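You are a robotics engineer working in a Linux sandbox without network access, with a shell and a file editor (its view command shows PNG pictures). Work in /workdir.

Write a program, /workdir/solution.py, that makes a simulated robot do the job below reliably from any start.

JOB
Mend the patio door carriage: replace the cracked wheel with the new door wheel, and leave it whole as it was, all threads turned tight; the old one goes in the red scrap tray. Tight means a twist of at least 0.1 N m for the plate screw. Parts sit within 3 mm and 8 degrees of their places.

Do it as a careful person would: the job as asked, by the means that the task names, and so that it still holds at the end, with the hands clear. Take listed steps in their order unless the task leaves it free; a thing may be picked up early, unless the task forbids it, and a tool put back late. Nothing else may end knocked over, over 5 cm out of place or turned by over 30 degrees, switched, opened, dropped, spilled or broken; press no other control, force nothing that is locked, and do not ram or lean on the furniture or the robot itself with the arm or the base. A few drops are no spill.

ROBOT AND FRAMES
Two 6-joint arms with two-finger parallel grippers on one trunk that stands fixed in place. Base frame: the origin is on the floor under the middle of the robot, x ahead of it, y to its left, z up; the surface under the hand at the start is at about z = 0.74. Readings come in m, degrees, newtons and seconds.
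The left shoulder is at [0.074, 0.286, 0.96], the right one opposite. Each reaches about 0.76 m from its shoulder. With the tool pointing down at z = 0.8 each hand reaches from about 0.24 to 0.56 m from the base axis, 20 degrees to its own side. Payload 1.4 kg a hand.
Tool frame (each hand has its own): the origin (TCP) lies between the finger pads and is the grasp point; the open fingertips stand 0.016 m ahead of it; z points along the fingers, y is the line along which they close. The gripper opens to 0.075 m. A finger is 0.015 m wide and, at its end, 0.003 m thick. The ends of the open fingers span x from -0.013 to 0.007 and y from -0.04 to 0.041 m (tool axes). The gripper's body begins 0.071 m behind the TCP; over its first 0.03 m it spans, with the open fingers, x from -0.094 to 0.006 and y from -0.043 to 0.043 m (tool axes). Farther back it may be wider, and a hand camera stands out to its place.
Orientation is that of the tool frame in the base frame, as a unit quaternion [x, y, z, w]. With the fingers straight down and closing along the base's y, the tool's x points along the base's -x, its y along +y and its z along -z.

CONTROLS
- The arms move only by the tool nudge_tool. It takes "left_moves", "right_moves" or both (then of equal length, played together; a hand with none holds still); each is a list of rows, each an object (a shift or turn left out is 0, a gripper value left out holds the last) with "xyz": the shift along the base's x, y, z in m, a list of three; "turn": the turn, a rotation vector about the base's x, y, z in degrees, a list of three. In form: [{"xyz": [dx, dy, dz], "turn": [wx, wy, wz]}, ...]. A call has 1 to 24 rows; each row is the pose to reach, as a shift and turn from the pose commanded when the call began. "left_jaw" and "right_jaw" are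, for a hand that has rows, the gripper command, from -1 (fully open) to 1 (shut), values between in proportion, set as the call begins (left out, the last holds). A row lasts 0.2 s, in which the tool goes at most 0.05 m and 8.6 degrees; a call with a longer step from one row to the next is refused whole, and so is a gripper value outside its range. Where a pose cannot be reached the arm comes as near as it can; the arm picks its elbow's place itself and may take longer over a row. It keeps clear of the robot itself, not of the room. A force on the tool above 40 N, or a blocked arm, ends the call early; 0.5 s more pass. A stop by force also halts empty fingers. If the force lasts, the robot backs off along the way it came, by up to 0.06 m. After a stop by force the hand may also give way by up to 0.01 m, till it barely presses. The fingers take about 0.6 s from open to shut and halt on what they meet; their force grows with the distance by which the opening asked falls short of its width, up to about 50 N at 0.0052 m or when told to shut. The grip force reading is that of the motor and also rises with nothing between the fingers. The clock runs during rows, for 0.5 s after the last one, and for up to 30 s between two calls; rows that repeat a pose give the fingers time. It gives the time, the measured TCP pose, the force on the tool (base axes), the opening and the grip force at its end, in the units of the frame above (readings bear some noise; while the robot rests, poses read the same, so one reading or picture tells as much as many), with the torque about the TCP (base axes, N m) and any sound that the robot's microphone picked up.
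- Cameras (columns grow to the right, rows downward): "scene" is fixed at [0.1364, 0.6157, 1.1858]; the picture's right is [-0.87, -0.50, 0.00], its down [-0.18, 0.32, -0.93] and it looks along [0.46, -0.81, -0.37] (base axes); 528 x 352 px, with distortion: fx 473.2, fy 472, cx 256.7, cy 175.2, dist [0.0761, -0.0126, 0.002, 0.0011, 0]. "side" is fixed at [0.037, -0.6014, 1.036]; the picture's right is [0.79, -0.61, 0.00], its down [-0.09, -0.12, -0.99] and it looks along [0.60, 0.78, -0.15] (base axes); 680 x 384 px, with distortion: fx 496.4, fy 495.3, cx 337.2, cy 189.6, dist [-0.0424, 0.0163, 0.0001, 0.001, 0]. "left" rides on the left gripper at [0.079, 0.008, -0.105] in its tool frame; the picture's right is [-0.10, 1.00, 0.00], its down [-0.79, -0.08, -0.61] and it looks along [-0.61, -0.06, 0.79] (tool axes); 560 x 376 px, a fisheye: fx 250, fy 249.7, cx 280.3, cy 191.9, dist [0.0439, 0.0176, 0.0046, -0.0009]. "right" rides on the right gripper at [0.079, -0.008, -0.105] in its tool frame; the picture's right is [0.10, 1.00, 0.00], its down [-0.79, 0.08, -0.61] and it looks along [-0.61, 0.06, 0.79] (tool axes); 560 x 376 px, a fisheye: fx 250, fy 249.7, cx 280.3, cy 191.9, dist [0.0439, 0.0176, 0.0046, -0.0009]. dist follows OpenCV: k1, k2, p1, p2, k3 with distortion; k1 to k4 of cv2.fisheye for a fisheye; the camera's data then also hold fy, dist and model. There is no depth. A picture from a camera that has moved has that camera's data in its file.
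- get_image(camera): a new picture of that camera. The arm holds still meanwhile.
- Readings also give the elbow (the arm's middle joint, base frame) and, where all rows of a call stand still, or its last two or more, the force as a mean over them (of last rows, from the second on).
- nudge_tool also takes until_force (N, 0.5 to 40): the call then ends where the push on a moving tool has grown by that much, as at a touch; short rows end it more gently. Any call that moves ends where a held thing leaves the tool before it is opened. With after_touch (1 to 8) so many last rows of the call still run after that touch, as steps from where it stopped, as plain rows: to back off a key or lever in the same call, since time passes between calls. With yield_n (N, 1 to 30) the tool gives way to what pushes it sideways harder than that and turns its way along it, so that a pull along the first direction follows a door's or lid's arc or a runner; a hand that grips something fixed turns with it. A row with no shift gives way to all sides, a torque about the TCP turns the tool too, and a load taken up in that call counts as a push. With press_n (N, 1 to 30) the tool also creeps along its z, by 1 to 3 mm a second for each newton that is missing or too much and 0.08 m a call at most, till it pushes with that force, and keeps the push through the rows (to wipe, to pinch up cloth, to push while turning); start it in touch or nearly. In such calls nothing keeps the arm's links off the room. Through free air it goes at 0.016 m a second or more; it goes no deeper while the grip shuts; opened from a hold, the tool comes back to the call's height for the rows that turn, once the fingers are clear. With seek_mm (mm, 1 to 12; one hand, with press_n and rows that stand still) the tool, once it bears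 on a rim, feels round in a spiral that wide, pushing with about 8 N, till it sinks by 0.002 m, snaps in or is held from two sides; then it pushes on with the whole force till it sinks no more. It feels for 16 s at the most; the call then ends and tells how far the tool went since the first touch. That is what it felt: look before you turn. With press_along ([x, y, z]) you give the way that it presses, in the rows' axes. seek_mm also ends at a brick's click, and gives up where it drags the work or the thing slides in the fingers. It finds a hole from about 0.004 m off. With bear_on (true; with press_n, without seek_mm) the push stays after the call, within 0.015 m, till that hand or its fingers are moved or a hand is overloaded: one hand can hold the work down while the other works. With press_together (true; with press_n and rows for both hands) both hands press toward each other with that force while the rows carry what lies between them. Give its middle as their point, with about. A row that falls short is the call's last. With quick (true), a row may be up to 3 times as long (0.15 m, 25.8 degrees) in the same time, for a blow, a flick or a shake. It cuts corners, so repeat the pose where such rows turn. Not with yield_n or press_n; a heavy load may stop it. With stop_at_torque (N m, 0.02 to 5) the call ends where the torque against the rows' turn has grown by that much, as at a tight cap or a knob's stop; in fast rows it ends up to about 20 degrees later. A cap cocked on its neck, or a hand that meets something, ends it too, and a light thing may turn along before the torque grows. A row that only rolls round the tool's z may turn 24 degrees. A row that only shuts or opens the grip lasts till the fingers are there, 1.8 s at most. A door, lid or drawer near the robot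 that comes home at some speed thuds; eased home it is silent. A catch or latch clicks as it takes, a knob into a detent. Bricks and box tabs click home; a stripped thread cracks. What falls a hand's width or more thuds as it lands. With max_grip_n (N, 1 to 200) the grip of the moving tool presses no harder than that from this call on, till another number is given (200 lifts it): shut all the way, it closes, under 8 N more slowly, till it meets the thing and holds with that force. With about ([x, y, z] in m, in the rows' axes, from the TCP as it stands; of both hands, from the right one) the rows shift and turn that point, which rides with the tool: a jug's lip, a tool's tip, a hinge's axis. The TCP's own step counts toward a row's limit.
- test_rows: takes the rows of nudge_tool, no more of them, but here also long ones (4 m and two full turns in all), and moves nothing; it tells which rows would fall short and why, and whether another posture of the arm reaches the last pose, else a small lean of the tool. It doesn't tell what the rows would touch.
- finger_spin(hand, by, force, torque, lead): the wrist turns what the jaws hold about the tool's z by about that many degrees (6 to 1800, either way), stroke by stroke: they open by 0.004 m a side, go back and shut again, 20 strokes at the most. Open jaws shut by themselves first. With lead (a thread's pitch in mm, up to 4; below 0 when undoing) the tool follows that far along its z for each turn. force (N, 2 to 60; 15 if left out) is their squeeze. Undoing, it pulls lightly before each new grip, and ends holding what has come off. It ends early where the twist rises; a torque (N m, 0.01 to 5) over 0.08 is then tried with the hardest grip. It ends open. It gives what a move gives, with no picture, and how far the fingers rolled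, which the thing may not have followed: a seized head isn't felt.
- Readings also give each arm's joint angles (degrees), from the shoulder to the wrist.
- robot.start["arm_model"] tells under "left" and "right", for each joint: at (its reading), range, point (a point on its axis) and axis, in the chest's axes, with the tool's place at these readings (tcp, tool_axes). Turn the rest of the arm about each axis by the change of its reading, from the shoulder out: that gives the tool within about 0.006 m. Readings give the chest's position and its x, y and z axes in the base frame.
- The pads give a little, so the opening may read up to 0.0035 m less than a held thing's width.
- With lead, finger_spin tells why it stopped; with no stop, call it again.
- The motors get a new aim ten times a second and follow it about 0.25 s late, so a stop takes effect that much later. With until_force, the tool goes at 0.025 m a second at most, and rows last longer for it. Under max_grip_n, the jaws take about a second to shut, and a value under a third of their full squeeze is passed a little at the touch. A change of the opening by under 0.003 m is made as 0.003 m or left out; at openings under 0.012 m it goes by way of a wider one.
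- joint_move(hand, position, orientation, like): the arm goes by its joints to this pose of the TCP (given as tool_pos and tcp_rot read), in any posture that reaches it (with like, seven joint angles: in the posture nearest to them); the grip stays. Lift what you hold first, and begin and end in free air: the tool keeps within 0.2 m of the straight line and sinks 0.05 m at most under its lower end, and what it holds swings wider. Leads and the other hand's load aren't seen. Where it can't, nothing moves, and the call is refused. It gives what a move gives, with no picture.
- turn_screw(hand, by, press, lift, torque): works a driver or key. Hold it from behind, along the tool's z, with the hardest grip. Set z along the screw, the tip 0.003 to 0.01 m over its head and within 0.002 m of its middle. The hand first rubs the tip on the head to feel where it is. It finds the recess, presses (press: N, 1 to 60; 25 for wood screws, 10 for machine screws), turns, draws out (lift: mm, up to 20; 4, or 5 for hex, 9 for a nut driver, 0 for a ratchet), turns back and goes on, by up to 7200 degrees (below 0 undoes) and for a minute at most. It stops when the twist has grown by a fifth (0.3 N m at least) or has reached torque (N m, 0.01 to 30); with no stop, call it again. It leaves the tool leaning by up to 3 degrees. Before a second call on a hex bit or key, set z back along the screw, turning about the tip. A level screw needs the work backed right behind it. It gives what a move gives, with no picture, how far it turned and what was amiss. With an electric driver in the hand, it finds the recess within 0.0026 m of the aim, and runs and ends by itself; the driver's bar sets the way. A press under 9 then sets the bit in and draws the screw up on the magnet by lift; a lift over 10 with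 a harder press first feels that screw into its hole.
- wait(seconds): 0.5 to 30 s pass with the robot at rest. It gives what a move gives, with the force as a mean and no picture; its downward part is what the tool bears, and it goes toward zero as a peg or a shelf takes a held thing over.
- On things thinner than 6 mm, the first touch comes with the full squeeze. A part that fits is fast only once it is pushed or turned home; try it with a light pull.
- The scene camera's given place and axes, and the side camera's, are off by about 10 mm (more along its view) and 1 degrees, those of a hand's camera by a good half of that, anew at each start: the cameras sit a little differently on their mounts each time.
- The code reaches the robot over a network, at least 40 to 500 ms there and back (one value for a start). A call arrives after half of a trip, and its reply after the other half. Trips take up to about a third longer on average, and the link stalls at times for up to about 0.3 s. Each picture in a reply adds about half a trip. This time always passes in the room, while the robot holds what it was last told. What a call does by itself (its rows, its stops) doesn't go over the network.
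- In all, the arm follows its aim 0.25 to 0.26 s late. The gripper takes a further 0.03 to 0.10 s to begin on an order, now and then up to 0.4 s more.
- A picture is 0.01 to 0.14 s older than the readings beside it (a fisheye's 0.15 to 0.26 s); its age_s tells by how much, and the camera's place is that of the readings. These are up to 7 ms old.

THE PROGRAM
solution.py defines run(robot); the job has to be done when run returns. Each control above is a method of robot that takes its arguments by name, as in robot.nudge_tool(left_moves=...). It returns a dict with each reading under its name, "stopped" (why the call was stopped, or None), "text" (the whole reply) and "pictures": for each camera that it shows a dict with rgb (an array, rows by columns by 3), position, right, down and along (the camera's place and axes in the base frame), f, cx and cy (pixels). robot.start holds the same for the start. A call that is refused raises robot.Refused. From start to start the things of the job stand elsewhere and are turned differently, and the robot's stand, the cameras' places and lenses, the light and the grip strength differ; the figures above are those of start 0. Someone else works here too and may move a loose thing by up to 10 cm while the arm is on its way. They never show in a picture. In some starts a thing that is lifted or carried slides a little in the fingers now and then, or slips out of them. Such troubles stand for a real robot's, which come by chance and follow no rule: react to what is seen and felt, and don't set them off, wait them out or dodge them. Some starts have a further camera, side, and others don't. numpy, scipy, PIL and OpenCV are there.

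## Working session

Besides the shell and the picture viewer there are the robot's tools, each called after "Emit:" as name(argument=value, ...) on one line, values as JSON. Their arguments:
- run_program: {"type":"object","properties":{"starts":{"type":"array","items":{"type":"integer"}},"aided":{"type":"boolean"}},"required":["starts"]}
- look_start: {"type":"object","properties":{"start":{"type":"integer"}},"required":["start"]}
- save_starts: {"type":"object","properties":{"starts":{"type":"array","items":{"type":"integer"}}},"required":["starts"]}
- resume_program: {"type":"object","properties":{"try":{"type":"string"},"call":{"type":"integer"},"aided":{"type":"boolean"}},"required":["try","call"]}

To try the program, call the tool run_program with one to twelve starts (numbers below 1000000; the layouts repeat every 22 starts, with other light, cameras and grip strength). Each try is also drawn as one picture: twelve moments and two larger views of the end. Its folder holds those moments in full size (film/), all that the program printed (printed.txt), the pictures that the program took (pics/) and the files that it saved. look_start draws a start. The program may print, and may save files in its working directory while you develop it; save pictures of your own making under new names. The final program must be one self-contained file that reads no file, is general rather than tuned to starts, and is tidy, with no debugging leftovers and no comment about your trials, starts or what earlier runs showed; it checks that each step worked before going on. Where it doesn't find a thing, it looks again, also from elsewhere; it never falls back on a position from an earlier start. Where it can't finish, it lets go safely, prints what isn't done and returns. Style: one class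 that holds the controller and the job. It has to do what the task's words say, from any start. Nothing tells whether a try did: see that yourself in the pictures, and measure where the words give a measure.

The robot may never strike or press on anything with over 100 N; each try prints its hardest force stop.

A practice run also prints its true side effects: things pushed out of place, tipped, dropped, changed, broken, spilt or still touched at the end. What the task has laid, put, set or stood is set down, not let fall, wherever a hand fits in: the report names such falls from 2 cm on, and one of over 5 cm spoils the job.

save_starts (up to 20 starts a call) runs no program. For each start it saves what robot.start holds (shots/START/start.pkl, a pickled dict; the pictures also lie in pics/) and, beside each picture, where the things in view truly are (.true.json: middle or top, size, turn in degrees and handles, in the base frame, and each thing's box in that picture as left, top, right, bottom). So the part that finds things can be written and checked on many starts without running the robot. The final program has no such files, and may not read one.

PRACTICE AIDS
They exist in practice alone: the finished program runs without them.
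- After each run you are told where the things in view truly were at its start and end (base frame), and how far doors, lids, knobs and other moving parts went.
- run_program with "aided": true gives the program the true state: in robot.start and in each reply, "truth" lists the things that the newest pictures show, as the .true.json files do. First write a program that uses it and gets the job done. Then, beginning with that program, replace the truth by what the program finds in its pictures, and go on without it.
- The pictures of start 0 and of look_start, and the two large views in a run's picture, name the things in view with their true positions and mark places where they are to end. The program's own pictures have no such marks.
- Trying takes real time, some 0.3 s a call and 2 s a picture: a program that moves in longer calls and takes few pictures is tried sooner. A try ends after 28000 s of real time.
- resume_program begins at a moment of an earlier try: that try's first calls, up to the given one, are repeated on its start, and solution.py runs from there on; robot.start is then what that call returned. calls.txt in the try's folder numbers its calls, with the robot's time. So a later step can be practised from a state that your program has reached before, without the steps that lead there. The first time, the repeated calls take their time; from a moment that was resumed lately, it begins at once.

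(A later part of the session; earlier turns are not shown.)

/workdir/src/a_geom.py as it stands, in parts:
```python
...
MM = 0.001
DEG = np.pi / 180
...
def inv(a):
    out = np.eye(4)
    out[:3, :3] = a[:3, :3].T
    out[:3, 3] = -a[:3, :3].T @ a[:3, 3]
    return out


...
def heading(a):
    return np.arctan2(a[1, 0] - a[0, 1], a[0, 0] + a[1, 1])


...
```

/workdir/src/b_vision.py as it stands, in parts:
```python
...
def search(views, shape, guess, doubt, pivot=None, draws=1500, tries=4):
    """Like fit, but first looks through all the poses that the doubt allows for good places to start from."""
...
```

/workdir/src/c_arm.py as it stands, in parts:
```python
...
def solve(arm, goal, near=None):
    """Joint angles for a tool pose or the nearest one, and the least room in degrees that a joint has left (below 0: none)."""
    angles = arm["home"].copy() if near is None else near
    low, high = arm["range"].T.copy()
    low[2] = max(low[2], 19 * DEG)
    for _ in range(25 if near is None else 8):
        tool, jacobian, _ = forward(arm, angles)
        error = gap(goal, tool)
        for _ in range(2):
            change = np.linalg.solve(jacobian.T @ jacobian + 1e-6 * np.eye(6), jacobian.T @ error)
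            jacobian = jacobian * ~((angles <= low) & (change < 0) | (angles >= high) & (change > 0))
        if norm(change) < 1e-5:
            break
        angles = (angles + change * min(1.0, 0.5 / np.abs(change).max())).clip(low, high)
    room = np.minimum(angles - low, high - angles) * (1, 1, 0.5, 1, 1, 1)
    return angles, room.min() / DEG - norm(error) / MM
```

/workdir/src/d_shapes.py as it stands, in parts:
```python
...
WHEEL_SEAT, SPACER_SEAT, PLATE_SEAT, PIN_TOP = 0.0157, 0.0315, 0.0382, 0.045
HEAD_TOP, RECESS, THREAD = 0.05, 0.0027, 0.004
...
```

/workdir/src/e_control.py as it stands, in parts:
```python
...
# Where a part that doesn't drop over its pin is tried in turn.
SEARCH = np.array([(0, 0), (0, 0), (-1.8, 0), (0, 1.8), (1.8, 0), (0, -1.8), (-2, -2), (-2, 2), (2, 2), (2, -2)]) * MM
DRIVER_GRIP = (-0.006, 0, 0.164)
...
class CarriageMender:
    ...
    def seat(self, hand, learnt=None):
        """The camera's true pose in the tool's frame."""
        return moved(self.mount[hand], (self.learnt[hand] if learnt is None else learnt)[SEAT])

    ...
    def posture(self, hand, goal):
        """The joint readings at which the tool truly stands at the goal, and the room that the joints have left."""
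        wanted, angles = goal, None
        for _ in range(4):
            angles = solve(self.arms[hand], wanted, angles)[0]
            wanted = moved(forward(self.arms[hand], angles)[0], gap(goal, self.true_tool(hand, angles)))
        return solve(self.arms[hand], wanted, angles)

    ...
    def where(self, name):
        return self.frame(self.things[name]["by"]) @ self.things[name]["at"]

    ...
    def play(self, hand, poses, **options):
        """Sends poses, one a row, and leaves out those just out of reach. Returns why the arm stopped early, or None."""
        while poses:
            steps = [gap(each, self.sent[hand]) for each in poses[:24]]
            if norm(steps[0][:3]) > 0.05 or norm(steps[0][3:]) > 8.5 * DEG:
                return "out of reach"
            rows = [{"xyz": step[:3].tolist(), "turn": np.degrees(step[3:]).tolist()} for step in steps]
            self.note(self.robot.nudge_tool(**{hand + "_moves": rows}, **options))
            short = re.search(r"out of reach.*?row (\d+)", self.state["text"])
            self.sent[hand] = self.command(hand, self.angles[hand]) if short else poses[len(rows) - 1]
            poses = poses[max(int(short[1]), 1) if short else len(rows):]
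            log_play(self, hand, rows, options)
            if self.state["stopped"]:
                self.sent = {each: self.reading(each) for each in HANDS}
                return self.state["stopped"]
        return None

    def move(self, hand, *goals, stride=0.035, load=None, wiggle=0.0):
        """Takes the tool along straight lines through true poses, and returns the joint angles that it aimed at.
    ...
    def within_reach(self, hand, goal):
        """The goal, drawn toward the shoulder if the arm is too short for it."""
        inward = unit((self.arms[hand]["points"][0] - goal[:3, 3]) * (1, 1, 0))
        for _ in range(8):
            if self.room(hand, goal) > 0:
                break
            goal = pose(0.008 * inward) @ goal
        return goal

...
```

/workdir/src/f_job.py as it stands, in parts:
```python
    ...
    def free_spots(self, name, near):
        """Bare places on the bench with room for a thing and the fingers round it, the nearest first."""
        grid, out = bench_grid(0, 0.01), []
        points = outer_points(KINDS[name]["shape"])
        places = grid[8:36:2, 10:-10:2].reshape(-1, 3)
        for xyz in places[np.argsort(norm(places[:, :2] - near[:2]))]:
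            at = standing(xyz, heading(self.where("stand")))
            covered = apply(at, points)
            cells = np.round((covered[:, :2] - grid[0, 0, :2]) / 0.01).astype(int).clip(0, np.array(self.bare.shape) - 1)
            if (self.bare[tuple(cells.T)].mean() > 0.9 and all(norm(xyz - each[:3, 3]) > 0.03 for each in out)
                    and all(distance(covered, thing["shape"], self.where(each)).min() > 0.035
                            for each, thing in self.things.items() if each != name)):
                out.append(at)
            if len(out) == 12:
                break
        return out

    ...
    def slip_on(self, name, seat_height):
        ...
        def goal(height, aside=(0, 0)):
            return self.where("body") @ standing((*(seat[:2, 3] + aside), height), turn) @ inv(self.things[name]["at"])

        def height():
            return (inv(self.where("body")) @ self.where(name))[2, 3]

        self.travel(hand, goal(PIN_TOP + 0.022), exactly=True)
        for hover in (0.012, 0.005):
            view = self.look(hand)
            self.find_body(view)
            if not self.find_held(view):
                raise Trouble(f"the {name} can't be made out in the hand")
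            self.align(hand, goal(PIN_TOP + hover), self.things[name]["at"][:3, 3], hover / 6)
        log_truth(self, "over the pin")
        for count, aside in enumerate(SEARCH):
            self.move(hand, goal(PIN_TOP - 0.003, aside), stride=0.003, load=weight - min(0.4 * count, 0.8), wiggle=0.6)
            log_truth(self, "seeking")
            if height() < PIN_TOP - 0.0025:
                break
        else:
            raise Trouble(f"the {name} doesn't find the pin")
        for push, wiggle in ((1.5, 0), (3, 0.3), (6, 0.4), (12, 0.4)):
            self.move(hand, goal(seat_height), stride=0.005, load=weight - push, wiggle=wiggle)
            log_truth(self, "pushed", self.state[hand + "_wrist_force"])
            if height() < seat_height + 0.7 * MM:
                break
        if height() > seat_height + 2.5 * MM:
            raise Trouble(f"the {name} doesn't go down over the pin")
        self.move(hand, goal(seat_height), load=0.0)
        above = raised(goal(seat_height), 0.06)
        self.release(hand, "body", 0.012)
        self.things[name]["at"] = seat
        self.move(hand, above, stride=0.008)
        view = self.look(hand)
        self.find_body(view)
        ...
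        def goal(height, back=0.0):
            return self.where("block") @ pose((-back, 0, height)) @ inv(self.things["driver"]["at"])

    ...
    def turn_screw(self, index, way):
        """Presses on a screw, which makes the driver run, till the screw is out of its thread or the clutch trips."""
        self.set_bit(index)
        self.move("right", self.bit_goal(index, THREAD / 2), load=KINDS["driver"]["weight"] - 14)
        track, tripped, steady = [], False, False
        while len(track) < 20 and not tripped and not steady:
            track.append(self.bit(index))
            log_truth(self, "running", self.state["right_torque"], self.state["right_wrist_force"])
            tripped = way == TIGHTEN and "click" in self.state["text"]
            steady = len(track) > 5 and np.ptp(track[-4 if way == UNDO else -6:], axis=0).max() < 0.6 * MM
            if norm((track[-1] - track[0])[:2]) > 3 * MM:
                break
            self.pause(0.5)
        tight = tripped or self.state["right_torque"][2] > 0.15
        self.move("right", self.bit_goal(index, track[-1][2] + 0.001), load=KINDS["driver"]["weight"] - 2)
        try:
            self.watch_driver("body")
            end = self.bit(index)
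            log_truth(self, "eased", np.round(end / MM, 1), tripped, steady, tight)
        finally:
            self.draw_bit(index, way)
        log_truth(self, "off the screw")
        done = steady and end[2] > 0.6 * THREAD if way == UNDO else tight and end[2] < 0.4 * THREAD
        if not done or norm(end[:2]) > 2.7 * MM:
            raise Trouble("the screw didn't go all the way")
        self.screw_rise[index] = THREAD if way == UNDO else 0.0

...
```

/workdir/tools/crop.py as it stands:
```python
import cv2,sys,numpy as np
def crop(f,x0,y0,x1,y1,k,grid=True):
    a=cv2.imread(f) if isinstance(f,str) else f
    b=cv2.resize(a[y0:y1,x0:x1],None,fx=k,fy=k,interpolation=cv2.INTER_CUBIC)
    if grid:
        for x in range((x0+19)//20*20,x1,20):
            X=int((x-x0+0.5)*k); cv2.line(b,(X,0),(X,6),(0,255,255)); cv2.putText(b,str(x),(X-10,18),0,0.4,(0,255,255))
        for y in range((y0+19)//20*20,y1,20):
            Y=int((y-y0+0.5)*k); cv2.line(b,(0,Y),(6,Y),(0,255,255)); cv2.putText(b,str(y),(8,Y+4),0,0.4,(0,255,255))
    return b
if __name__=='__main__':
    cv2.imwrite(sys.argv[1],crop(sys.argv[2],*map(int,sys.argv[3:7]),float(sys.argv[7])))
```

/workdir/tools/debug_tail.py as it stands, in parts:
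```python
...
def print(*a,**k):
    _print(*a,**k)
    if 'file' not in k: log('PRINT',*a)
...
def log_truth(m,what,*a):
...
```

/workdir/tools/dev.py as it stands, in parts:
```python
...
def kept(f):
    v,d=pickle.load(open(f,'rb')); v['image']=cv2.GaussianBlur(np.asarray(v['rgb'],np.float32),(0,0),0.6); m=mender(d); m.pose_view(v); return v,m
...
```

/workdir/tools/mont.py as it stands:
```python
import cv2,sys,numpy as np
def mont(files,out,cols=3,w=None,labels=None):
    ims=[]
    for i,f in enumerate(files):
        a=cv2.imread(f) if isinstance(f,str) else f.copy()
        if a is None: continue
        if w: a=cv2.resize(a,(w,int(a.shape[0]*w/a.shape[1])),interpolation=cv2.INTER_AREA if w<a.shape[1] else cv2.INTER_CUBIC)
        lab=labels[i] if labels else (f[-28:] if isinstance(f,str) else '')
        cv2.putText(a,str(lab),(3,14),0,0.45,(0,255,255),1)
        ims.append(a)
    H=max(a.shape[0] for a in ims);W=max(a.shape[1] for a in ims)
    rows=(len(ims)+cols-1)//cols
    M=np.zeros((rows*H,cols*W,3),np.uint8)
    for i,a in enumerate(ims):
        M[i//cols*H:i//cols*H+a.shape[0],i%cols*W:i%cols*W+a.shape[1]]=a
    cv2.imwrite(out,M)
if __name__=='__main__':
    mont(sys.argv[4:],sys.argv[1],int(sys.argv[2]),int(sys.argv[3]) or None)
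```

```bash
cd /workdir && grep -n "body" runs/028_start6/log.txt | grep play | head -5 | cut -c1-420; echo; grep -n "seeking\|over the pin\|PRINT\|      T " runs/028_start3/log.txt | sed -n '1,400p' | grep -A1 "seeking\|over the pin" | cut -c1-330 | head -70
```

```text
535:      play 198 left 24 [0.0, 0.0, 0.0, 0.0, 0.0, 0.0] [-0.2, -1.5, 0.3] 0.0431   left hand out of reach, approached as far as the arm can: row 17 (row 17: the arm would meet the robot's body; short by 0.008 m and 0.0 degrees)
536:      play 199 left 13 [0.0, 0.0, 0.0, 0.0, 0.0, 0.0] [-0.3, 0.0, 0.0] 0.0431   left hand out of reach, approached as far as the arm can: row 1 (row 1: the arm would meet the robot's body; short by 0.019 m and 1.0 degrees)
537:      play 200 left 12 [0.0, 0.0, 0.0, 0.0, 0.0, 0.0] [0.5, 0.5, -0.2] 0.0431   left hand out of reach, approached as far as the arm can: row 1 (row 1: the arm would meet the robot's body; short by 0.017 m and 1.0 degrees)
538:      play 201 left 11 [0.0, 0.0, 0.0, 0.0, 0.0, 0.0] [0.9, -0.3, -0.8] 0.0431   left hand out of reach, approached as far as the arm can: row 1 (row 1: the arm would meet the robot's body; short by 0.018 m and 1.0 degrees)
539:      play 202 left 10 [0.0, 0.0, 0.0, 0.0, 0.0, 0.0] [0.2, -0.8, -0.1] 0.0431   left hand out of reach, approached as far as the arm can: row 1 (row 1: the arm would meet the robot's body; short by 0.02 m and 1.0 degrees)

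572:>> over the pin  new wheel@[-6.1, 40.2, 49.8] 
573:      T r wheel [-4, 40, 56] 1 | er ring [-97, 147, 3] 0 | r wheel [-6, -40, 24] 0 | er ring [-6, -40, 35] 0 | e plate [-125, -11, 9] 0 | e screw [-124, 84, 8] 0 | e screw [-123, -104, 8] 0 | d wheel [17, 239, 12] 0 | ge body [0, 0, 27] 0 | ap tray [19, 237, 14] 0 | r shaft [141, -248, 6] 11763.8 | l block [141, -248, 35] 0 
575:>> seeking  new wheel@[-4.1, 40.8, 47.5] 
576:      T r wheel [-2, 41, 54] 2 | er ring [-97, 147, 3] 0 | r wheel [-6, -40, 24] 0 | er ring [-6, -40, 35] 0 | e plate [-125, -11, 9] 0 | e screw [-124, 84, 8] 0 | e screw [-123, -104, 8] 0 | d wheel [17, 239, 12] 0 | ge body [0, 0, 27] 0 | ap tray [19, 237, 14] 0 | r shaft [141, -248, 6] 11763.8 | l block [141, -248, 35] 0 
578:>> seeking  new wheel@[-4.1, 40.8, 47.6] 
579:      T r wheel [-2, 41, 54] 2 | er ring [-97, 147, 3] 0 | r wheel [-6, -40, 24] 0 | er ring [-6, -40, 35] 0 | e plate [-125, -11, 9] 0 | e screw [-124, 84, 8] 0 | e screw [-123, -104, 8] 0 | d wheel [17, 239, 12] 0 | ge body [0, 0, 27] 0 | ap tray [19, 237, 14] 0 | r shaft [141, -248, 6] 11763.8 | l block [141, -248, 35] 0 
581:>> seeking  new wheel@[-4.5, 41.2, 47.6] 
582:      T r wheel [-3, 42, 54] 2 | er ring [-97, 147, 3] 0 | r wheel [-6, -40, 24] 0 | er ring [-6, -40, 35] 0 | e plate [-125, -11, 9] 0 | e screw [-124, 84, 8] 0 | e screw [-123, -104, 8] 0 | d wheel [17, 239, 12] 0 | ge body [0, 0, 27] 0 | ap tray [19, 237, 14] 0 | r shaft [141, -248, 6] 11763.8 | l block [141, -248, 35] 0 
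584:>> seeking  new wheel@[-4.4, 41.8, 47.5] 
585:      T r wheel [-3, 42, 54] 1 | er ring [-97, 147, 3] 0 | r wheel [-6, -40, 24] 0 | er ring [-6, -40, 35] 0 | e plate [-125, -11, 9] 0 | e screw [-124, 84, 8] 0 | e screw [-123, -104, 8] 0 | d wheel [17, 239, 12] 0 | ge body [0, 0, 27] 0 | ap tray [19, 237, 14] 0 | r shaft [141, -248, 6] 11763.8 | l block [141, -248, 35] 0 
587:>> seeking  new wheel@[-3.8, 41.0, 47.6] 
588:      T r wheel [-2, 42, 54] 1 | er ring [-97, 147, 3] 0 | r wheel [-6, -40, 24] 0 | er ring [-6, -40, 35] 0 | e plate [-125, -11, 9] 0 | e screw [-124, 84, 8] 0 | e screw [-123, -104, 8] 0 | d wheel [17, 239, 12] 0 | ge body [0, 0, 27] 0 | ap tray [19, 237, 14] 0 | r shaft [141, -248, 6] 11763.8 | l block [141, -248, 35] 0 
590:>> seeking  new wheel@[-3.9, 40.9, 47.7] 
591:      T r wheel [-2, 42, 54] 2 | er ring [-97, 147, 3] 0 | r wheel [-6, -40, 24] 0 | er ring [-6, -40, 35] 0 | e plate [-125, -11, 9] 0 | e screw [-124, 84, 8] 0 | e screw [-123, -104, 8] 0 | d wheel [17, 239, 12] 0 | ge body [0, 0, 27] 0 | ap tray [19, 237, 14] 0 | r shaft [141, -248, 6] 11763.8 | l block [141, -248, 35] 0 
593:>> seeking  new wheel@[-4.2, 41.1, 47.5] 
594:      T r wheel [-2, 41, 54] 2 | er ring [-97, 147, 3] 0 | r wheel [-6, -40, 24] 0 | er ring [-6, -40, 35] 0 | e plate [-125, -11, 9] 0 | e screw [-124, 84, 8] 0 | e screw [-123, -104, 8] 0 | d wheel [17, 239, 12] 0 | ge body [0, 0, 27] 0 | ap tray [19, 237, 14] 0 | r shaft [141, -248, 6] 11763.8 | l block [141, -248, 35] 0 
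596:>> seeking  new wheel@[-4.9, 42.0, 47.2] 
597:      T r wheel [-3, 41, 54] 2 | er ring [-97, 147, 3] 0 | r wheel [-6, -40, 24] 0 | er ring [-6, -40, 35] 0 | e plate [-125, -11, 9] 0 | e screw [-124, 84, 8] 0 | e screw [-123, -104, 8] 0 | d wheel [17, 239, 12] 0 | ge body [0, 0, 27] 0 | ap tray [19, 237, 14] 0 | r shaft [141, -248, 6] 11763.8 | l block [141, -248, 35] 0 
599:>> seeking  new wheel@[-4.2, 41.5, 47.3] 
600:      T r wheel [-2, 42, 54] 1 | er ring [-97, 147, 3] 0 | r wheel [-6, -40, 24] 0 | er ring [-6, -40, 35] 0 | e plate [-125, -11, 9] 0 | e screw [-124, 84, 8] 0 | e screw [-123, -104, 8] 0 | d wheel [17, 239, 12] 0 | ge body [0, 0, 27] 0 | ap tray [19, 237, 14] 0 | r shaft [141, -248, 6] 11763.8 | l block [141, -248, 35] 0 
602:>> seeking  new wheel@[-3.6, 40.4, 47.3] 
603:      T r wheel [-2, 42, 54] 1 | er ring [-97, 147, 3] 0 | r wheel [-6, -40, 24] 0 | er ring [-6, -40, 35] 0 | e plate [-125, -11, 9] 0 | e screw [-124, 84, 8] 0 | e screw [-123, -104, 8] 0 | d wheel [17, 239, 12] 0 | ge body [0, 0, 27] 0 | ap tray [19, 237, 14] 0 | r shaft [141, -248, 6] 11763.8 | l block [141, -248, 35] 0 
--
624:>> over the pin  new wheel@[-6.3, 40.2, 49.5] 
625:      T r wheel [-5, 41, 55] 1 | er ring [-97, 147, 3] 0 | r wheel [-6, -40, 24] 0 | er ring [-6, -40, 35] 0 | e plate [-125, -11, 9] 0 | e screw [-124, 84, 8] 0 | e screw [-123, -104, 8] 0 | d wheel [17, 239, 12] 0 | ge body [0, 0, 27] 0 | ap tray [19, 237, 14] 0 | r shaft [141, -248, 6] 11763.8 | l block [141, -248, 35] 0 
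627:>> seeking  new wheel@[-4.2, 41.3, 47.4] 
628:      T r wheel [-3, 42, 54] 2 | er ring [-97, 147, 3] 0 | r wheel [-6, -40, 24] 0 | er ring [-6, -40, 35] 0 | e plate [-125, -11, 9] 0 | e screw [-124, 84, 8] 0 | e screw [-123, -104, 8] 0 | d wheel [17, 239, 12] 0 | ge body [0, 0, 27] 0 | ap tray [19, 237, 14] 0 | r shaft [141, -248, 6] 11763.8 | l block [141, -248, 35] 0 
630:>> seeking  new wheel@[-4.1, 41.1, 47.4] 
631:      T r wheel [-3, 42, 54] 2 | er ring [-97, 147, 3] 0 | r wheel [-6, -40, 24] 0 | er ring [-6, -40, 35] 0 | e plate [-125, -11, 9] 0 | e screw [-124, 84, 8] 0 | e screw [-123, -104, 8] 0 | d wheel [17, 239, 12] 0 | ge body [0, 0, 27] 0 | ap tray [19, 237, 14] 0 | r shaft [141, -248, 6] 11763.8 | l block [141, -248, 35] 0 
633:>> seeking  new wheel@[-4.3, 41.1, 47.4] 
634:      T r wheel [-3, 42, 54] 2 | er ring [-97, 147, 3] 0 | r wheel [-6, -40, 24] 0 | er ring [-6, -40, 35] 0 | e plate [-125, -11, 9] 0 | e screw [-124, 84, 8] 0 | e screw [-123, -104, 8] 0 | d wheel [17, 239, 12] 0 | ge body [0, 0, 27] 0 | ap tray [19, 237, 14] 0 | r shaft [141, -248, 6] 11763.8 | l block [141, -248, 35] 0 
636:>> seeking  new wheel@[-5.2, 41.7, 47.4] 
637:      T r wheel [-3, 42, 54] 1 | er ring [-97, 147, 3] 0 | r wheel [-6, -40, 24] 0 | er ring [-6, -40, 35] 0 | e plate [-125, -11, 9] 0 | e screw [-124, 84, 8] 0 | e screw [-123, -104, 8] 0 | d wheel [17, 239, 12] 0 | ge body [0, 0, 27] 0 | ap tray [19, 237, 14] 0 | r shaft [141, -248, 6] 11763.8 | l block [141, -248, 35] 0 
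639:>> seeking  new wheel@[-4.2, 40.2, 47.4] 
640:      T r wheel [-3, 42, 54] 1 | er ring [-97, 147, 3] 0 | r wheel [-6, -40, 24] 0 | er ring [-6, -40, 35] 0 | e plate [-125, -11, 9] 0 | e screw [-124, 84, 8] 0 | e screw [-123, -104, 8] 0 | d wheel [17, 239, 12] 0 | ge body [0, 0, 27] 0 | ap tray [19, 237, 14] 0 | r shaft [141, -248, 6] 11763.8 | l block [141, -248, 35] 0 
642:>> seeking  new wheel@[-4.3, 40.2, 47.4] 
643:      T r wheel [-3, 42, 54] 2 | er ring [-97, 147, 3] 0 | r wheel [-6, -40, 24] 0 | er ring [-6, -40, 35] 0 | e plate [-125, -11, 9] 0 | e screw [-124, 84, 8] 0 | e screw [-123, -104, 8] 0 | d wheel [17, 239, 12] 0 | ge body [0, 0, 27] 0 | ap tray [19, 237, 14] 0 | r shaft [141, -248, 6] 11763.8 | l block [141, -248, 35] 0 
645:>> seeking  new wheel@[-4.6, 40.6, 47.5] 
646:      T r wheel [-3, 41, 54] 2 | er ring [-97, 147, 3] 0 | r wheel [-6, -40, 24] 0 | er ring [-6, -40, 35] 0 | e plate [-125, -11, 9] 0 | e screw [-124, 84, 8] 0 | e screw [-123, -104, 8] 0 | d wheel [17, 239, 12] 0 | ge body [0, 0, 27] 0 | ap tray [19, 237, 14] 0 | r shaft [141, -248, 6] 11763.8 | l block [141, -248, 35] 0 
648:>> seeking  new wheel@[-5.3, 41.9, 47.4] 
649:      T r wheel [-3, 42, 54] 2 | er ring [-97, 147, 3] 0 | r wheel [-6, -40, 24] 0 | er ring [-6, -40, 35] 0 | e plate [-125, -11, 9] 0 | e screw [-124, 84, 8] 0 | e screw [-123, -104, 8] 0 | d wheel [17, 239, 12] 0 | ge body [0, 0, 27] 0 | ap tray [19, 237, 14] 0 | r shaft [141, -248, 6] 11763.8 | l block [141, -248, 35] 0 
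651:>> seeking  new wheel@[-4.3, 41.6, 47.4] 
652:      T r wheel [-3, 42, 54] 1 | er ring [-97, 147, 3] 0 | r wheel [-6, -40, 24] 0 | er ring [-6, -40, 35] 0 | e plate [-125, -11, 9] 0 | e screw [-124, 84, 8] 0 | e screw [-123, -104, 8] 0 | d wheel [17, 239, 12] 0 | ge body [0, 0, 27] 0 | ap tray [19, 237, 14] 0 | r shaft [141, -248, 6] 11763.8 | l block [141, -248, 35] 0 
654:>> seeking  new wheel@[-3.7, 40.3, 47.3] 
655:      T r wheel [-3, 42, 54] 1 | er ring [-97, 147, 3] 0 | r wheel [-6, -40, 24] 0 | er ring [-6, -40, 35] 0 | e plate [-125, -11, 9] 0 | e screw [-124, 84, 8] 0 | e screw [-123, -104, 8] 0 | d wheel [17, 239, 12] 0 | ge body [0, 0, 27] 0 | ap tray [19, 237, 14] 0 | r shaft [141, -248, 6] 11763.8 | l block [141, -248, 35] 0 
--
674:>> over the pin  new wheel@[-5.3, 40.3, 50.1] 
675:      T r wheel [-4, 41, 57] 1 | er ring [-97, 147, 3] 0 | r wheel [-6, -40, 24] 0 | er ring [-6, -40, 35] 0 | e plate [-125, -11, 9] 0 | e screw [-124, 84, 8] 0 | e screw [-123, -104, 8] 0 | d wheel [17, 239, 12] 0 | ge body [0, 0, 27] 0 | ap tray [19, 237, 14] 0 | r shaft [141, -248, 6] 11763.8 | l block [141, -248, 35] 0 
677:>> seeking  new wheel@[-5.5, 40.3, 46.9] 
678:      T r wheel [-4, 41, 53] 1 | er ring [-97, 147, 3] 0 | r wheel [-6, -40, 24] 0 | er ring [-6, -40, 35] 0 | e plate [-125, -11, 9] 0 | e screw [-124, 84, 8] 0 | e screw [-123, -104, 8] 0 | d wheel [17, 239, 12] 0 | ge body [0, 0, 27] 0 | ap tray [19, 237, 14] 0 | r shaft [141, -248, 6] 11763.8 | l block [141, -248, 35] 0 
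680:>> seeking  new wheel@[-5.3, 40.1, 47.0] 
681:      T r wheel [-4, 41, 53] 1 | er ring [-97, 147, 3] 0 | r wheel [-6, -40, 24] 0 | er ring [-6, -40, 35] 0 | e plate [-125, -11, 9] 0 | e screw [-124, 84, 8] 0 | e screw [-123, -104, 8] 0 | d wheel [17, 239, 12] 0 | ge body [0, 0, 27] 0 | ap tray [19, 237, 14] 0 | r shaft [141, -248, 6] 11763.8 | l block [141, -248, 35] 0 
683:>> seeking  new wheel@[-5.6, 40.5, 46.9] 
684:      T r wheel [-4, 41, 54] 1 | er ring [-97, 147, 3] 0 | r wheel [-6, -40, 24] 0 | er ring [-6, -40, 35] 0 | e plate [-125, -11, 9] 0 | e screw [-124, 84, 8] 0 | e screw [-123, -104, 8] 0 | d wheel [17, 239, 12] 0 | ge body [0, 0, 27] 0 | ap tray [19, 237, 14] 0 | r shaft [141, -248, 6] 11763.8 | l block [141, -248, 35] 0 
686:>> seeking  new wheel@[-5.6, 41.2, 46.8] 
687:      T r wheel [-4, 41, 53] 1 | er ring [-97, 147, 3] 0 | r wheel [-6, -40, 24] 0 | er ring [-6, -40, 35] 0 | e plate [-125, -11, 9] 0 | e screw [-124, 84, 8] 0 | e screw [-123, -104, 8] 0 | d wheel [17, 239, 12] 0 | ge body [0, 0, 27] 0 | ap tray [19, 237, 14] 0 | r shaft [141, -248, 6] 11763.8 | l block [141, -248, 35] 0 
689:>> seeking  new wheel@[-5.1, 39.9, 46.9] 
690:      T r wheel [-4, 41, 53] 0 | er ring [-97, 147, 3] 0 | r wheel [-6, -40, 24] 0 | er ring [-6, -40, 35] 0 | e plate [-125, -11, 9] 0 | e screw [-124, 84, 8] 0 | e screw [-123, -104, 8] 0 | d wheel [17, 239, 12] 0 | ge body [0, 0, 27] 0 | ap tray [19, 237, 14] 0 | r shaft [141, -248, 6] 11763.8 | l block [141, -248, 35] 0 
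692:>> seeking  new wheel@[-5.2, 39.9, 47.0] 
693:      T r wheel [-4, 41, 54] 1 | er ring [-97, 147, 3] 0 | r wheel [-6, -40, 24] 0 | er ring [-6, -40, 35] 0 | e plate [-125, -11, 9] 0 | e screw [-124, 84, 8] 0 | e screw [-123, -104, 8] 0 | d wheel [17, 239, 12] 0 | ge body [0, 0, 27] 0 | ap tray [19, 237, 14] 0 | r shaft [141, -248, 6] 11763.8 | l block [141, -248, 35] 0 
695:>> seeking  new wheel@[-5.3, 39.6, 47.1] 
696:      T r wheel [-4, 41, 54] 1 | er ring [-97, 147, 3] 0 | r wheel [-6, -40, 24] 0 | er ring [-6, -40, 35] 0 | e plate [-125, -11, 9] 0 | e screw [-124, 84, 8] 0 | e screw [-123, -104, 8] 0 | d wheel [17, 239, 12] 0 | ge body [0, 0, 27] 0 | ap tray [19, 237, 14] 0 | r shaft [141, -248, 6] 11763.8 | l block [141, -248, 35] 0 
698:>> seeking  new wheel@[-6.2, 41.5, 46.9] 
699:      T r wheel [-4, 41, 54] 1 | er ring [-97, 147, 3] 0 | r wheel [-6, -40, 24] 0 | er ring [-6, -40, 35] 0 | e plate [-125, -11, 9] 0 | e screw [-124, 84, 8] 0 | e screw [-123, -104, 8] 0 | d wheel [17, 239, 12] 0 | ge body [0, 0, 27] 0 | ap tray [19, 237, 14] 0 | r shaft [141, -248, 6] 11763.8 | l block [141, -248, 35] 0 
701:>> seeking  new wheel@[-5.0, 41.1, 46.6] 
702:      T r wheel [-4, 42, 53] 0 | er ring [-97, 147, 3] 0 | r wheel [-6, -40, 24] 0 | er ring [-6, -40, 35] 0 | e plate [-125, -11, 9] 0 | e screw [-124, 84, 8] 0 | e screw [-123, -104, 8] 0 | d wheel [17, 239, 12] 0 | ge body [0, 0, 27] 0 | ap tray [19, 237, 14] 0 | r shaft [141, -248, 6] 11763.8 | l block [141, -248, 35] 0 
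704:>> seeking  new wheel@[-4.4, 40.0, 46.7] 
705:      T r wheel [-3, 41, 54] 1 | er ring [-97, 147, 3] 0 | r wheel [-6, -40, 24] 0 | er ring [-6, -40, 35] 0 | e plate [-125, -11, 9] 0 | e screw [-124, 84, 8] 0 | e screw [-123, -104, 8] 0 | d wheel [17, 239, 12] 0 | ge body [0, 0, 27] 0 | ap tray [19, 237, 14] 0 | r shaft [141, -248, 6] 11763.8 | l block [141, -248, 35] 0 
--
724:>> over the pin  new wheel@[-6.5, 40.0, 49.4] 
```

```bash
cd /workdir && cat tools/dev.py tools/show.sh; ls runs/028_start4 | head -30; cat runs/028_start4/printed.txt | head -30
```

```text
import sys,glob,json,pickle,time,os
_fs=sorted(glob.glob('/workdir/src/[a-y]_*.py'))
exec(''.join(open(f).read() for f in _fs))
np.set_printoptions(precision=4,suppress=True,linewidth=170)
sys.path.insert(0,'/workdir/tools')
from mont import mont
from crop import crop
def load(f):
    d=json.load(open(f[:-4]+'.json')); d['rgb']=cv2.imread(f)[...,::-1].copy(); d['file']=f
    return make_view(d)
def draw(view,items,k=3,roi=None,pad=15,col=(0,255,0)):
    pts=[project(view,apply(at,visible_edges(view,sh,at)[0])) for sh,at in items]
    allp=np.vstack(pts+[np.zeros((0,2))])
    H,W=view['rgb'].shape[:2]
    if roi is None:
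        roi=(0,0,W,H) if not len(allp) else (int(max(0,allp[:,0].min()-pad)),int(max(0,allp[:,1].min()-pad)),int(min(W,allp[:,0].max()+pad)),int(min(H,allp[:,1].max()+pad)))
    if k>20: k=min(k/(roi[2]-roi[0]),0.75*k/(roi[3]-roi[1]))
    b=crop(np.ascontiguousarray(view['rgb'][...,::-1]),*roi,k)
    for i,p in enumerate(pts):
        for u in p:
            cv2.circle(b,tuple(np.round(((u-roi[:2]+0.5)*k-0.5)*16).astype(int).tolist()),16,[col,(255,0,255),(0,255,255),(255,255,0)][i%4],-1,cv2.LINE_AA,4)
    return b
def fmt(g): return np.round(np.r_[g[:3]/MM,g[3:]/DEG],2)
def bundle(make,D,views,ats,free,iters=6,doubt=None,reach=2,shared=False,quiet=False):
    """refine dims D[free] and per-view (or shared) poses"""
    D=dict(D); ats=[a.copy() for a in ats]
    nv=1 if shared else len(views)
    P=np.linalg.inv(spread(20,10) if doubt is None else doubt)
    for it in range(iters):
        sh=make(D); shs=[make({**D,k:D[k]+1e-7}) for k in free]
        n=len(free)+6*nv; H=np.zeros((n,n)); g=np.zeros(n); res=[]
        for i,(v,at) in enumerate(zip(views,ats)):
            j=0 if shared else i
            eye=v['pose'][:3,3]; le=apply(inv(at),eye)
            E=edge_points(sh,le); pts=apply(at,E[:,:3]); keep=in_sight(v,pts)&~hidden(eye,pts,sh,at)
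            if keep.sum()<3: continue
            pts=pts[keep]; u=project(v,pts); t=unit(project(v,pts+1e-5*E[keep,3:]@at[:3,:3].T)-u); nn=t[:,::-1]*(1,-1)
            off,w=find_edges(v,u,nn,reach); w=w/(1+(off/(0.4*reach))**2)**2
            J=np.zeros((len(u),n))
            for a,s2 in enumerate(shs):
                E2=edge_points(s2,le)
                if len(E2)==len(E): J[:,a]=((project(v,apply(at,E2[keep,:3]))-u)*nn).sum(1)/1e-7
            for a in range(6):
                J[:,len(free)+6*j+a]=((project(v,apply(twist(1e-6*np.eye(6)[a],at[:3,3]),pts))-u)*nn).sum(1)/1e-6
            H+=J.T@(J*w[:,None]); g+=J.T@(w*off); res.append((w*off**2).sum()/w.sum())
        for j in range(nv): H[len(free)+6*j:len(free)+6*j+6,len(free)+6*j:len(free)+6*j+6]+=P
        H[np.arange(len(free)),np.arange(len(free))]+=1/.005**2
        x=np.linalg.solve(H,g)
        for a,k in enumerate(free): D[k]+=x[a]
        for i in range(len(views)):
            j=0 if shared else i
            ats[i]=moved(ats[i],x[len(free)+6*j:len(free)+6*j+6])
    sd=np.sqrt(np.diag(np.linalg.inv(H)))
    if not quiet: print('rms',round(float(np.sqrt(np.mean(res))),3),' '.join(f'{k}={D[k]*1000:.2f}({sd[a]*1000:.2f})' for a,k in enumerate(free)))
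    return D,ats
def layout(s):
    th={}
    for k in (s,s+22,s-22):
        for f in glob.glob(f'/workdir/shots/{k}/pics/*.true.json'):
            for t in json.load(open(f))['things']:
                n=t['name']
                if n=='door wheel' and t['centre'][2]<0.755: n='new'
                th[n]=t
    return th
def mender(d):
    m=CarriageMender.__new__(CarriageMender); m.__dict__.update(d); m.things={n:dict(KINDS[n],**t) for n,t in m.things.items()}; return m
def kept(f):
    v,d=pickle.load(open(f,'rb')); v['image']=cv2.GaussianBlur(np.asarray(v['rgb'],np.float32),(0,0),0.6); m=mender(d); m.pose_view(v); return v,m
def ck(f): return mender(pickle.load(open(f,'rb'))[1])
def log(*a): print(*a)
def log_view(*a): pass
#!/bin/bash
# usage: show.sh run [from-step] [keep-regex for truth]: compact log
python3 - "$@" <<'EOP'
import sys,re,os
run=sys.argv[1]; step=sys.argv[2] if len(sys.argv)>2 else None; keep=sys.argv[3] if len(sys.argv)>3 else None
import glob
f=glob.glob(f'/workdir/runs/{run}*/log.txt')[0]
on=step is None
out=[]
for l in open(f):
    l=l.rstrip()
    if l.startswith(f'##### {step} '): on=True
    if not on or re.match(r'snap|travel|body',l): continue
    if l.startswith('      T '):
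        if keep: out[-1]+='  T '+' | '.join(p for p in l[8:].split(' | ') if re.search(keep,p))
        continue
    out.append(re.sub(r'^ +',' ',l))
for l in out: print(l[:int(os.environ.get('W',240))])
EOP
calls.txt
ck_01.pkl
ck_02.pkl
film
film.png
log.txt
pics
printed.txt
solution.py
v_11.pkl
v_14.pkl
v_16.pkl
v_20.pkl
v_22.pkl
v_28.pkl
v_3.pkl
v_32.pkl
v_39.pkl
v_45.pkl
v_47.pkl
v_49.pkl
v_5.pkl
v_51.pkl
v_53.pkl
v_55.pkl
v_57.pkl
v_7.pkl
v_9.pkl
Trying again: the driver slipped out of the fingers.
Unfinished: the block is nowhere to be seen
```

```bash
cd /workdir && for r in runs/028_start*; do echo $r; grep -A1 ">> seeking\|>> over the pin\|>> pushed" $r/log.txt | python3 -c "
import sys,re
L=[l.rstrip() for l in sys.stdin if l.strip()!='--']
out=''
for a,b in zip(L,L[1:]):
    if a.startswith('>>'):
        k=a.split()[1]; m=re.search(r'(\w+)@(\[.*?\])',a)
        if k=='over': out+='\n  '+m[1]+' '
        out+=k[0]+m[2].replace(' ','')+' '
print('\n'.join(l[:260] for l in out.split('\n')))
"; done
```

```text
runs/028_start1

  wheel o[-6.5,40.1,50.1] s[-6.0,39.7,41.8] p[-6.9,39.1,16.3] 
  spacer o[-6.1,40.0,50.4] s[-5.1,40.3,43.6] s[-4.8,40.3,40.4] p[-4.1,40.1,29.9] 
  plate o[0.6,-0.1,50.2] s[0.4,-0.1,43.7] s[-0.8,-0.4,40.2] p[-0.7,0.1,38.7] 
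runs/028_start17

runs/028_start3

  wheel o[-6.1,40.2,49.8] s[-4.1,40.8,47.5] s[-4.1,40.8,47.6] s[-4.5,41.2,47.6] s[-4.4,41.8,47.5] s[-3.8,41.0,47.6] s[-3.9,40.9,47.7] s[-4.2,41.1,47.5] s[-4.9,42.0,47.2] s[-4.2,41.5,47.3] s[-3.6,40.4,47.3] 
  wheel o[-6.3,40.2,49.5] s[-4.2,41.3,47.4] s[-4.1,41.1,47.4] s[-4.3,41.1,47.4] s[-5.2,41.7,47.4] s[-4.2,40.2,47.4] s[-4.3,40.2,47.4] s[-4.6,40.6,47.5] s[-5.3,41.9,47.4] s[-4.3,41.6,47.4] s[-3.7,40.3,47.3] 
  wheel o[-5.3,40.3,50.1] s[-5.5,40.3,46.9] s[-5.3,40.1,47.0] s[-5.6,40.5,46.9] s[-5.6,41.2,46.8] s[-5.1,39.9,46.9] s[-5.2,39.9,47.0] s[-5.3,39.6,47.1] s[-6.2,41.5,46.9] s[-5.0,41.1,46.6] s[-4.4,40.0,46.7] 
  wheel o[-6.5,40.0,49.4] s[-4.5,40.6,46.8] s[-4.6,40.7,46.8] s[-4.9,40.7,46.8] s[-5.2,41.3,46.8] s[-4.2,40.3,46.8] s[-4.5,40.6,46.8] s[-4.5,40.2,46.9] s[-5.8,41.7,46.8] s[-4.4,41.8,46.8] s[-4.0,40.5,46.9] 
  wheel o[-6.1,40.6,50.7] s[-6.4,39.2,43.0] s[-6.6,39.7,41.8] p[-6.6,39.9,17.1] p[-6.5,39.6,17.1] p[-6.9,40.0,17.2] p[-7.0,39.5,17.3] 
  spacer o[-5.9,39.6,48.9] s[-5.5,39.9,43.7] s[-6.4,39.7,40.9] p[-6.6,39.4,32.0] 
  plate o[-0.4,-0.1,49.8] s[0.1,-0.3,41.2] p[-0.6,-0.3,38.5] 
runs/028_start4

runs/028_start5

  wheel o[-5.8,40.3,51.2] s[-6.2,40.7,44.2] s[-6.7,39.9,39.0] p[-7.0,39.7,16.6] p[-7.2,40.1,16.5] p[-6.9,39.4,16.5] p[-6.7,39.1,16.3] 
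  spacer o[-6.1,39.4,48.9] s[-6.0,40.0,40.7] p[-5.5,40.0,31.6] 
  plate o[0.1,0.1,50.0] s[-0.4,-0.2,41.5] p[-0.5,-0.3,39.0] p[-0.6,-0.3,39.0] p[-0.6,-0.2,38.8] 
runs/028_start6
```

```bash
cd /workdir && python3 - <<'EOP'
import re
def sub(f,a,b,n=1):
    s=open(f).read(); assert s.count(a)>=1,(f,a); 
    assert n!=1 or s.count(a)==1,(f,a,s.count(a))
    open(f,'w').write(s.replace(a,b))
sub('src/c_arm.py','''    room = np.minimum(angles - low, high - angles) * (1, 1, 0.5, 1, 1, 1)
''','''    high[[0, 2]] = 66 * DEG, 148 * DEG  # beyond these the arm comes near the trunk
    room = np.minimum(angles - low, high - angles) * (1, 1, 0.5, 1, 1, 1)
''')
sub('src/e_control.py','''            if self.room(hand, goal) > 0:
                break
''','''            angles, room = self.posture(hand, goal)
            if room > 0 or angles[2] > 24 * DEG:
                break
''')
sub('src/e_control.py','''        while poses:
            steps =''','''        skip = 0
        while poses:
            steps =''')
sub('src/e_control.py','''            poses = poses[max(int(short[1]), 1) if short else len(rows):]
''','''            poses = poses[max(int(short[1]), 1) + skip if short else len(rows):]
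            skip = 2 * skip + 1 if short else 0
''')
sub('src/e_control.py','''SEARCH = np.array([(0, 0), (0, 0), (-1.8, 0), (0, 1.8), (1.8, 0), (0, -1.8), (-2, -2), (-2, 2), (2, 2), (2, -2)]) * MM''',
'''SEARCH = np.array([(0, 0), (-1.5, 0), (1.5, 0), (0, -1.8), (0, 1.8), (-3, 0), (-2, -2), (-2, 2), (2, 2), (2, -2)]) * MM''')
sub('src/f_job.py','''        places = grid[8:36:2, 10:-10:2].reshape(-1, 3)''','''        places = grid[12:38:2, 10:-10:2].reshape(-1, 3)''')
sub('src/f_job.py','''        def height():
            return (inv(self.where("body")) @ self.where(name))[2, 3]
''','''        def place_now():
            return (inv(self.where("body")) @ self.where(name))[:3, 3]
''')
sub('src/f_job.py','''        for count, aside in enumerate(SEARCH):
            self.move(hand, goal(PIN_TOP - 0.003, aside), stride=0.003, load=weight - min(0.4 * count, 0.8), wiggle=0.6)
            log_truth(self, "seeking")
            if height() < PIN_TOP - 0.0025:
                break
        else:
''','''        drift = np.zeros(2)
        for aside in SEARCH:
            for push in (0, 0.6):
                if place_now()[2] > PIN_TOP - 0.0025:
                    self.move(hand, goal(PIN_TOP - 0.003, aside - drift), stride=0.003, load=weight - push, wiggle=0.6)
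                    log_truth(self, "seeking")
            if place_now()[2] < PIN_TOP - 0.0025:
                break
            drift += 0.6 * (place_now()[:2] - seat[:2, 3] - aside)
            self.move(hand, goal(PIN_TOP + 0.007, aside - drift), stride=0.004, load=weight)
        else:
''')
sub('src/f_job.py','if height() < seat_height + 0.7 * MM','if place_now()[2] < seat_height + 0.7 * MM')
sub('src/f_job.py','if height() > seat_height + 2.5 * MM','if place_now()[2] > seat_height + 2.5 * MM')
sub('src/f_job.py','end[2] > 0.6 * THREAD if way','end[2] > 0.4 * THREAD if way')
EOP
grep -n "within_reach" src/*.py
```

```text
src/e_control.py:412:    def within_reach(self, hand, goal):
src/e_control.py:427:            a, b = (self.within_reach(hand, raised(end, top - end[2, 3])) for end in (here, goal))
src/f_job.py:18:            self.travel(hand, self.within_reach(hand, goal))
src/f_job.py:304:        self.move("right", here, self.within_reach("right", raised(here, BLOCK_TOP + 0.012)), stride=0.012,
src/f_job.py:337:            self.travel("right", self.within_reach("right", goal(BLOCK_TOP + 0.02, 0.07)), exactly=True)
src/f_job.py:342:            self.travel("right", self.within_reach("right", goal(BLOCK_TOP + 0.016)), exactly=True)
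src/f_job.py:494:                self.move(hand, here, self.within_reach(hand, raised(here, 0.035)), stride=0.01)
```

```bash
cd /workdir && cat > /tmp/v1.py <<'EOP'
exec(open('/workdir/tools/dev.py').read())
ims=[]
for n in (45,47,49,51):
    v,m=kept(f'runs/028_start4/v_{n}.pkl'); ims.append(np.ascontiguousarray(v['rgb'][...,::-1]))
cv2.imwrite('view/a.png',np.vstack([np.hstack(ims[:2]),np.hstack(ims[2:])]))
for n in ('stand','block','tray','new wheel'): print(n,m.where(n)[:3,3],heading(m.where(n))/DEG)
EOP
python3 /tmp/v1.py; grep -n "play 4[0-4]" runs/028_start4/log.txt | cut -c1-300; sed -n 38,46p runs/028_start4/calls.txt | cut -c1-200
```

```text
stand [ 0.545  -0.2032  0.74  ] -0.47846494286471086
block [ 0.5599 -0.4227  0.74  ] 13.775724086457682
tray [0.6675 0.0302 0.74  ] -18.978953190397974
new wheel [ 0.6957 -0.2122  0.74  ] 2.6835826413256522e-05
120:      play 40 left 5 [0.4, -2.2, 1.0, -0.2, -0.3, 0.1] [0.1, -0.6, -0.4] 0.0746   
122:      play 41 left 22 [0.6, -2.0, 0.9, -0.1, -0.4, -0.5] [0.0, -0.3, 0.2] 0.0746   
126:      play 42 right 24 [-13.7, 87.3, 48.7, 8.9, -0.5, 6.7] [-1.8, 1.2, -1.1] 0.0 stopped in row 8 (right hand): the held thing left the tool; the commanded pose is now the measured one  heard: thud stopped in row 8 (right hand): the held thing left the tool; the commanded pose is now the measure
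127:      play 43 right 3 [1.1, 0.3, -0.1, 0.2, 0.0, 0.1] [1.0, 0.2, -0.4] 0.0558  {'max_grip_n': 200, 'right_jaw': -0.4933333333333334} 
130:      play 44 right 8 [1.6, 0.2, -2.6, 0.3, 0.5, 0.4] [0.2, 0.0, -0.3] 0.0558   
38 115.9 s nudge_tool
39 116.2 s get_image
40 118.7 s nudge_tool
41 124.0 s nudge_tool
42 126.5 s nudge_tool
43 128.7 s nudge_tool
44 131.2 s nudge_tool
45 131.6 s get_image
46 136.7 s nudge_tool
```

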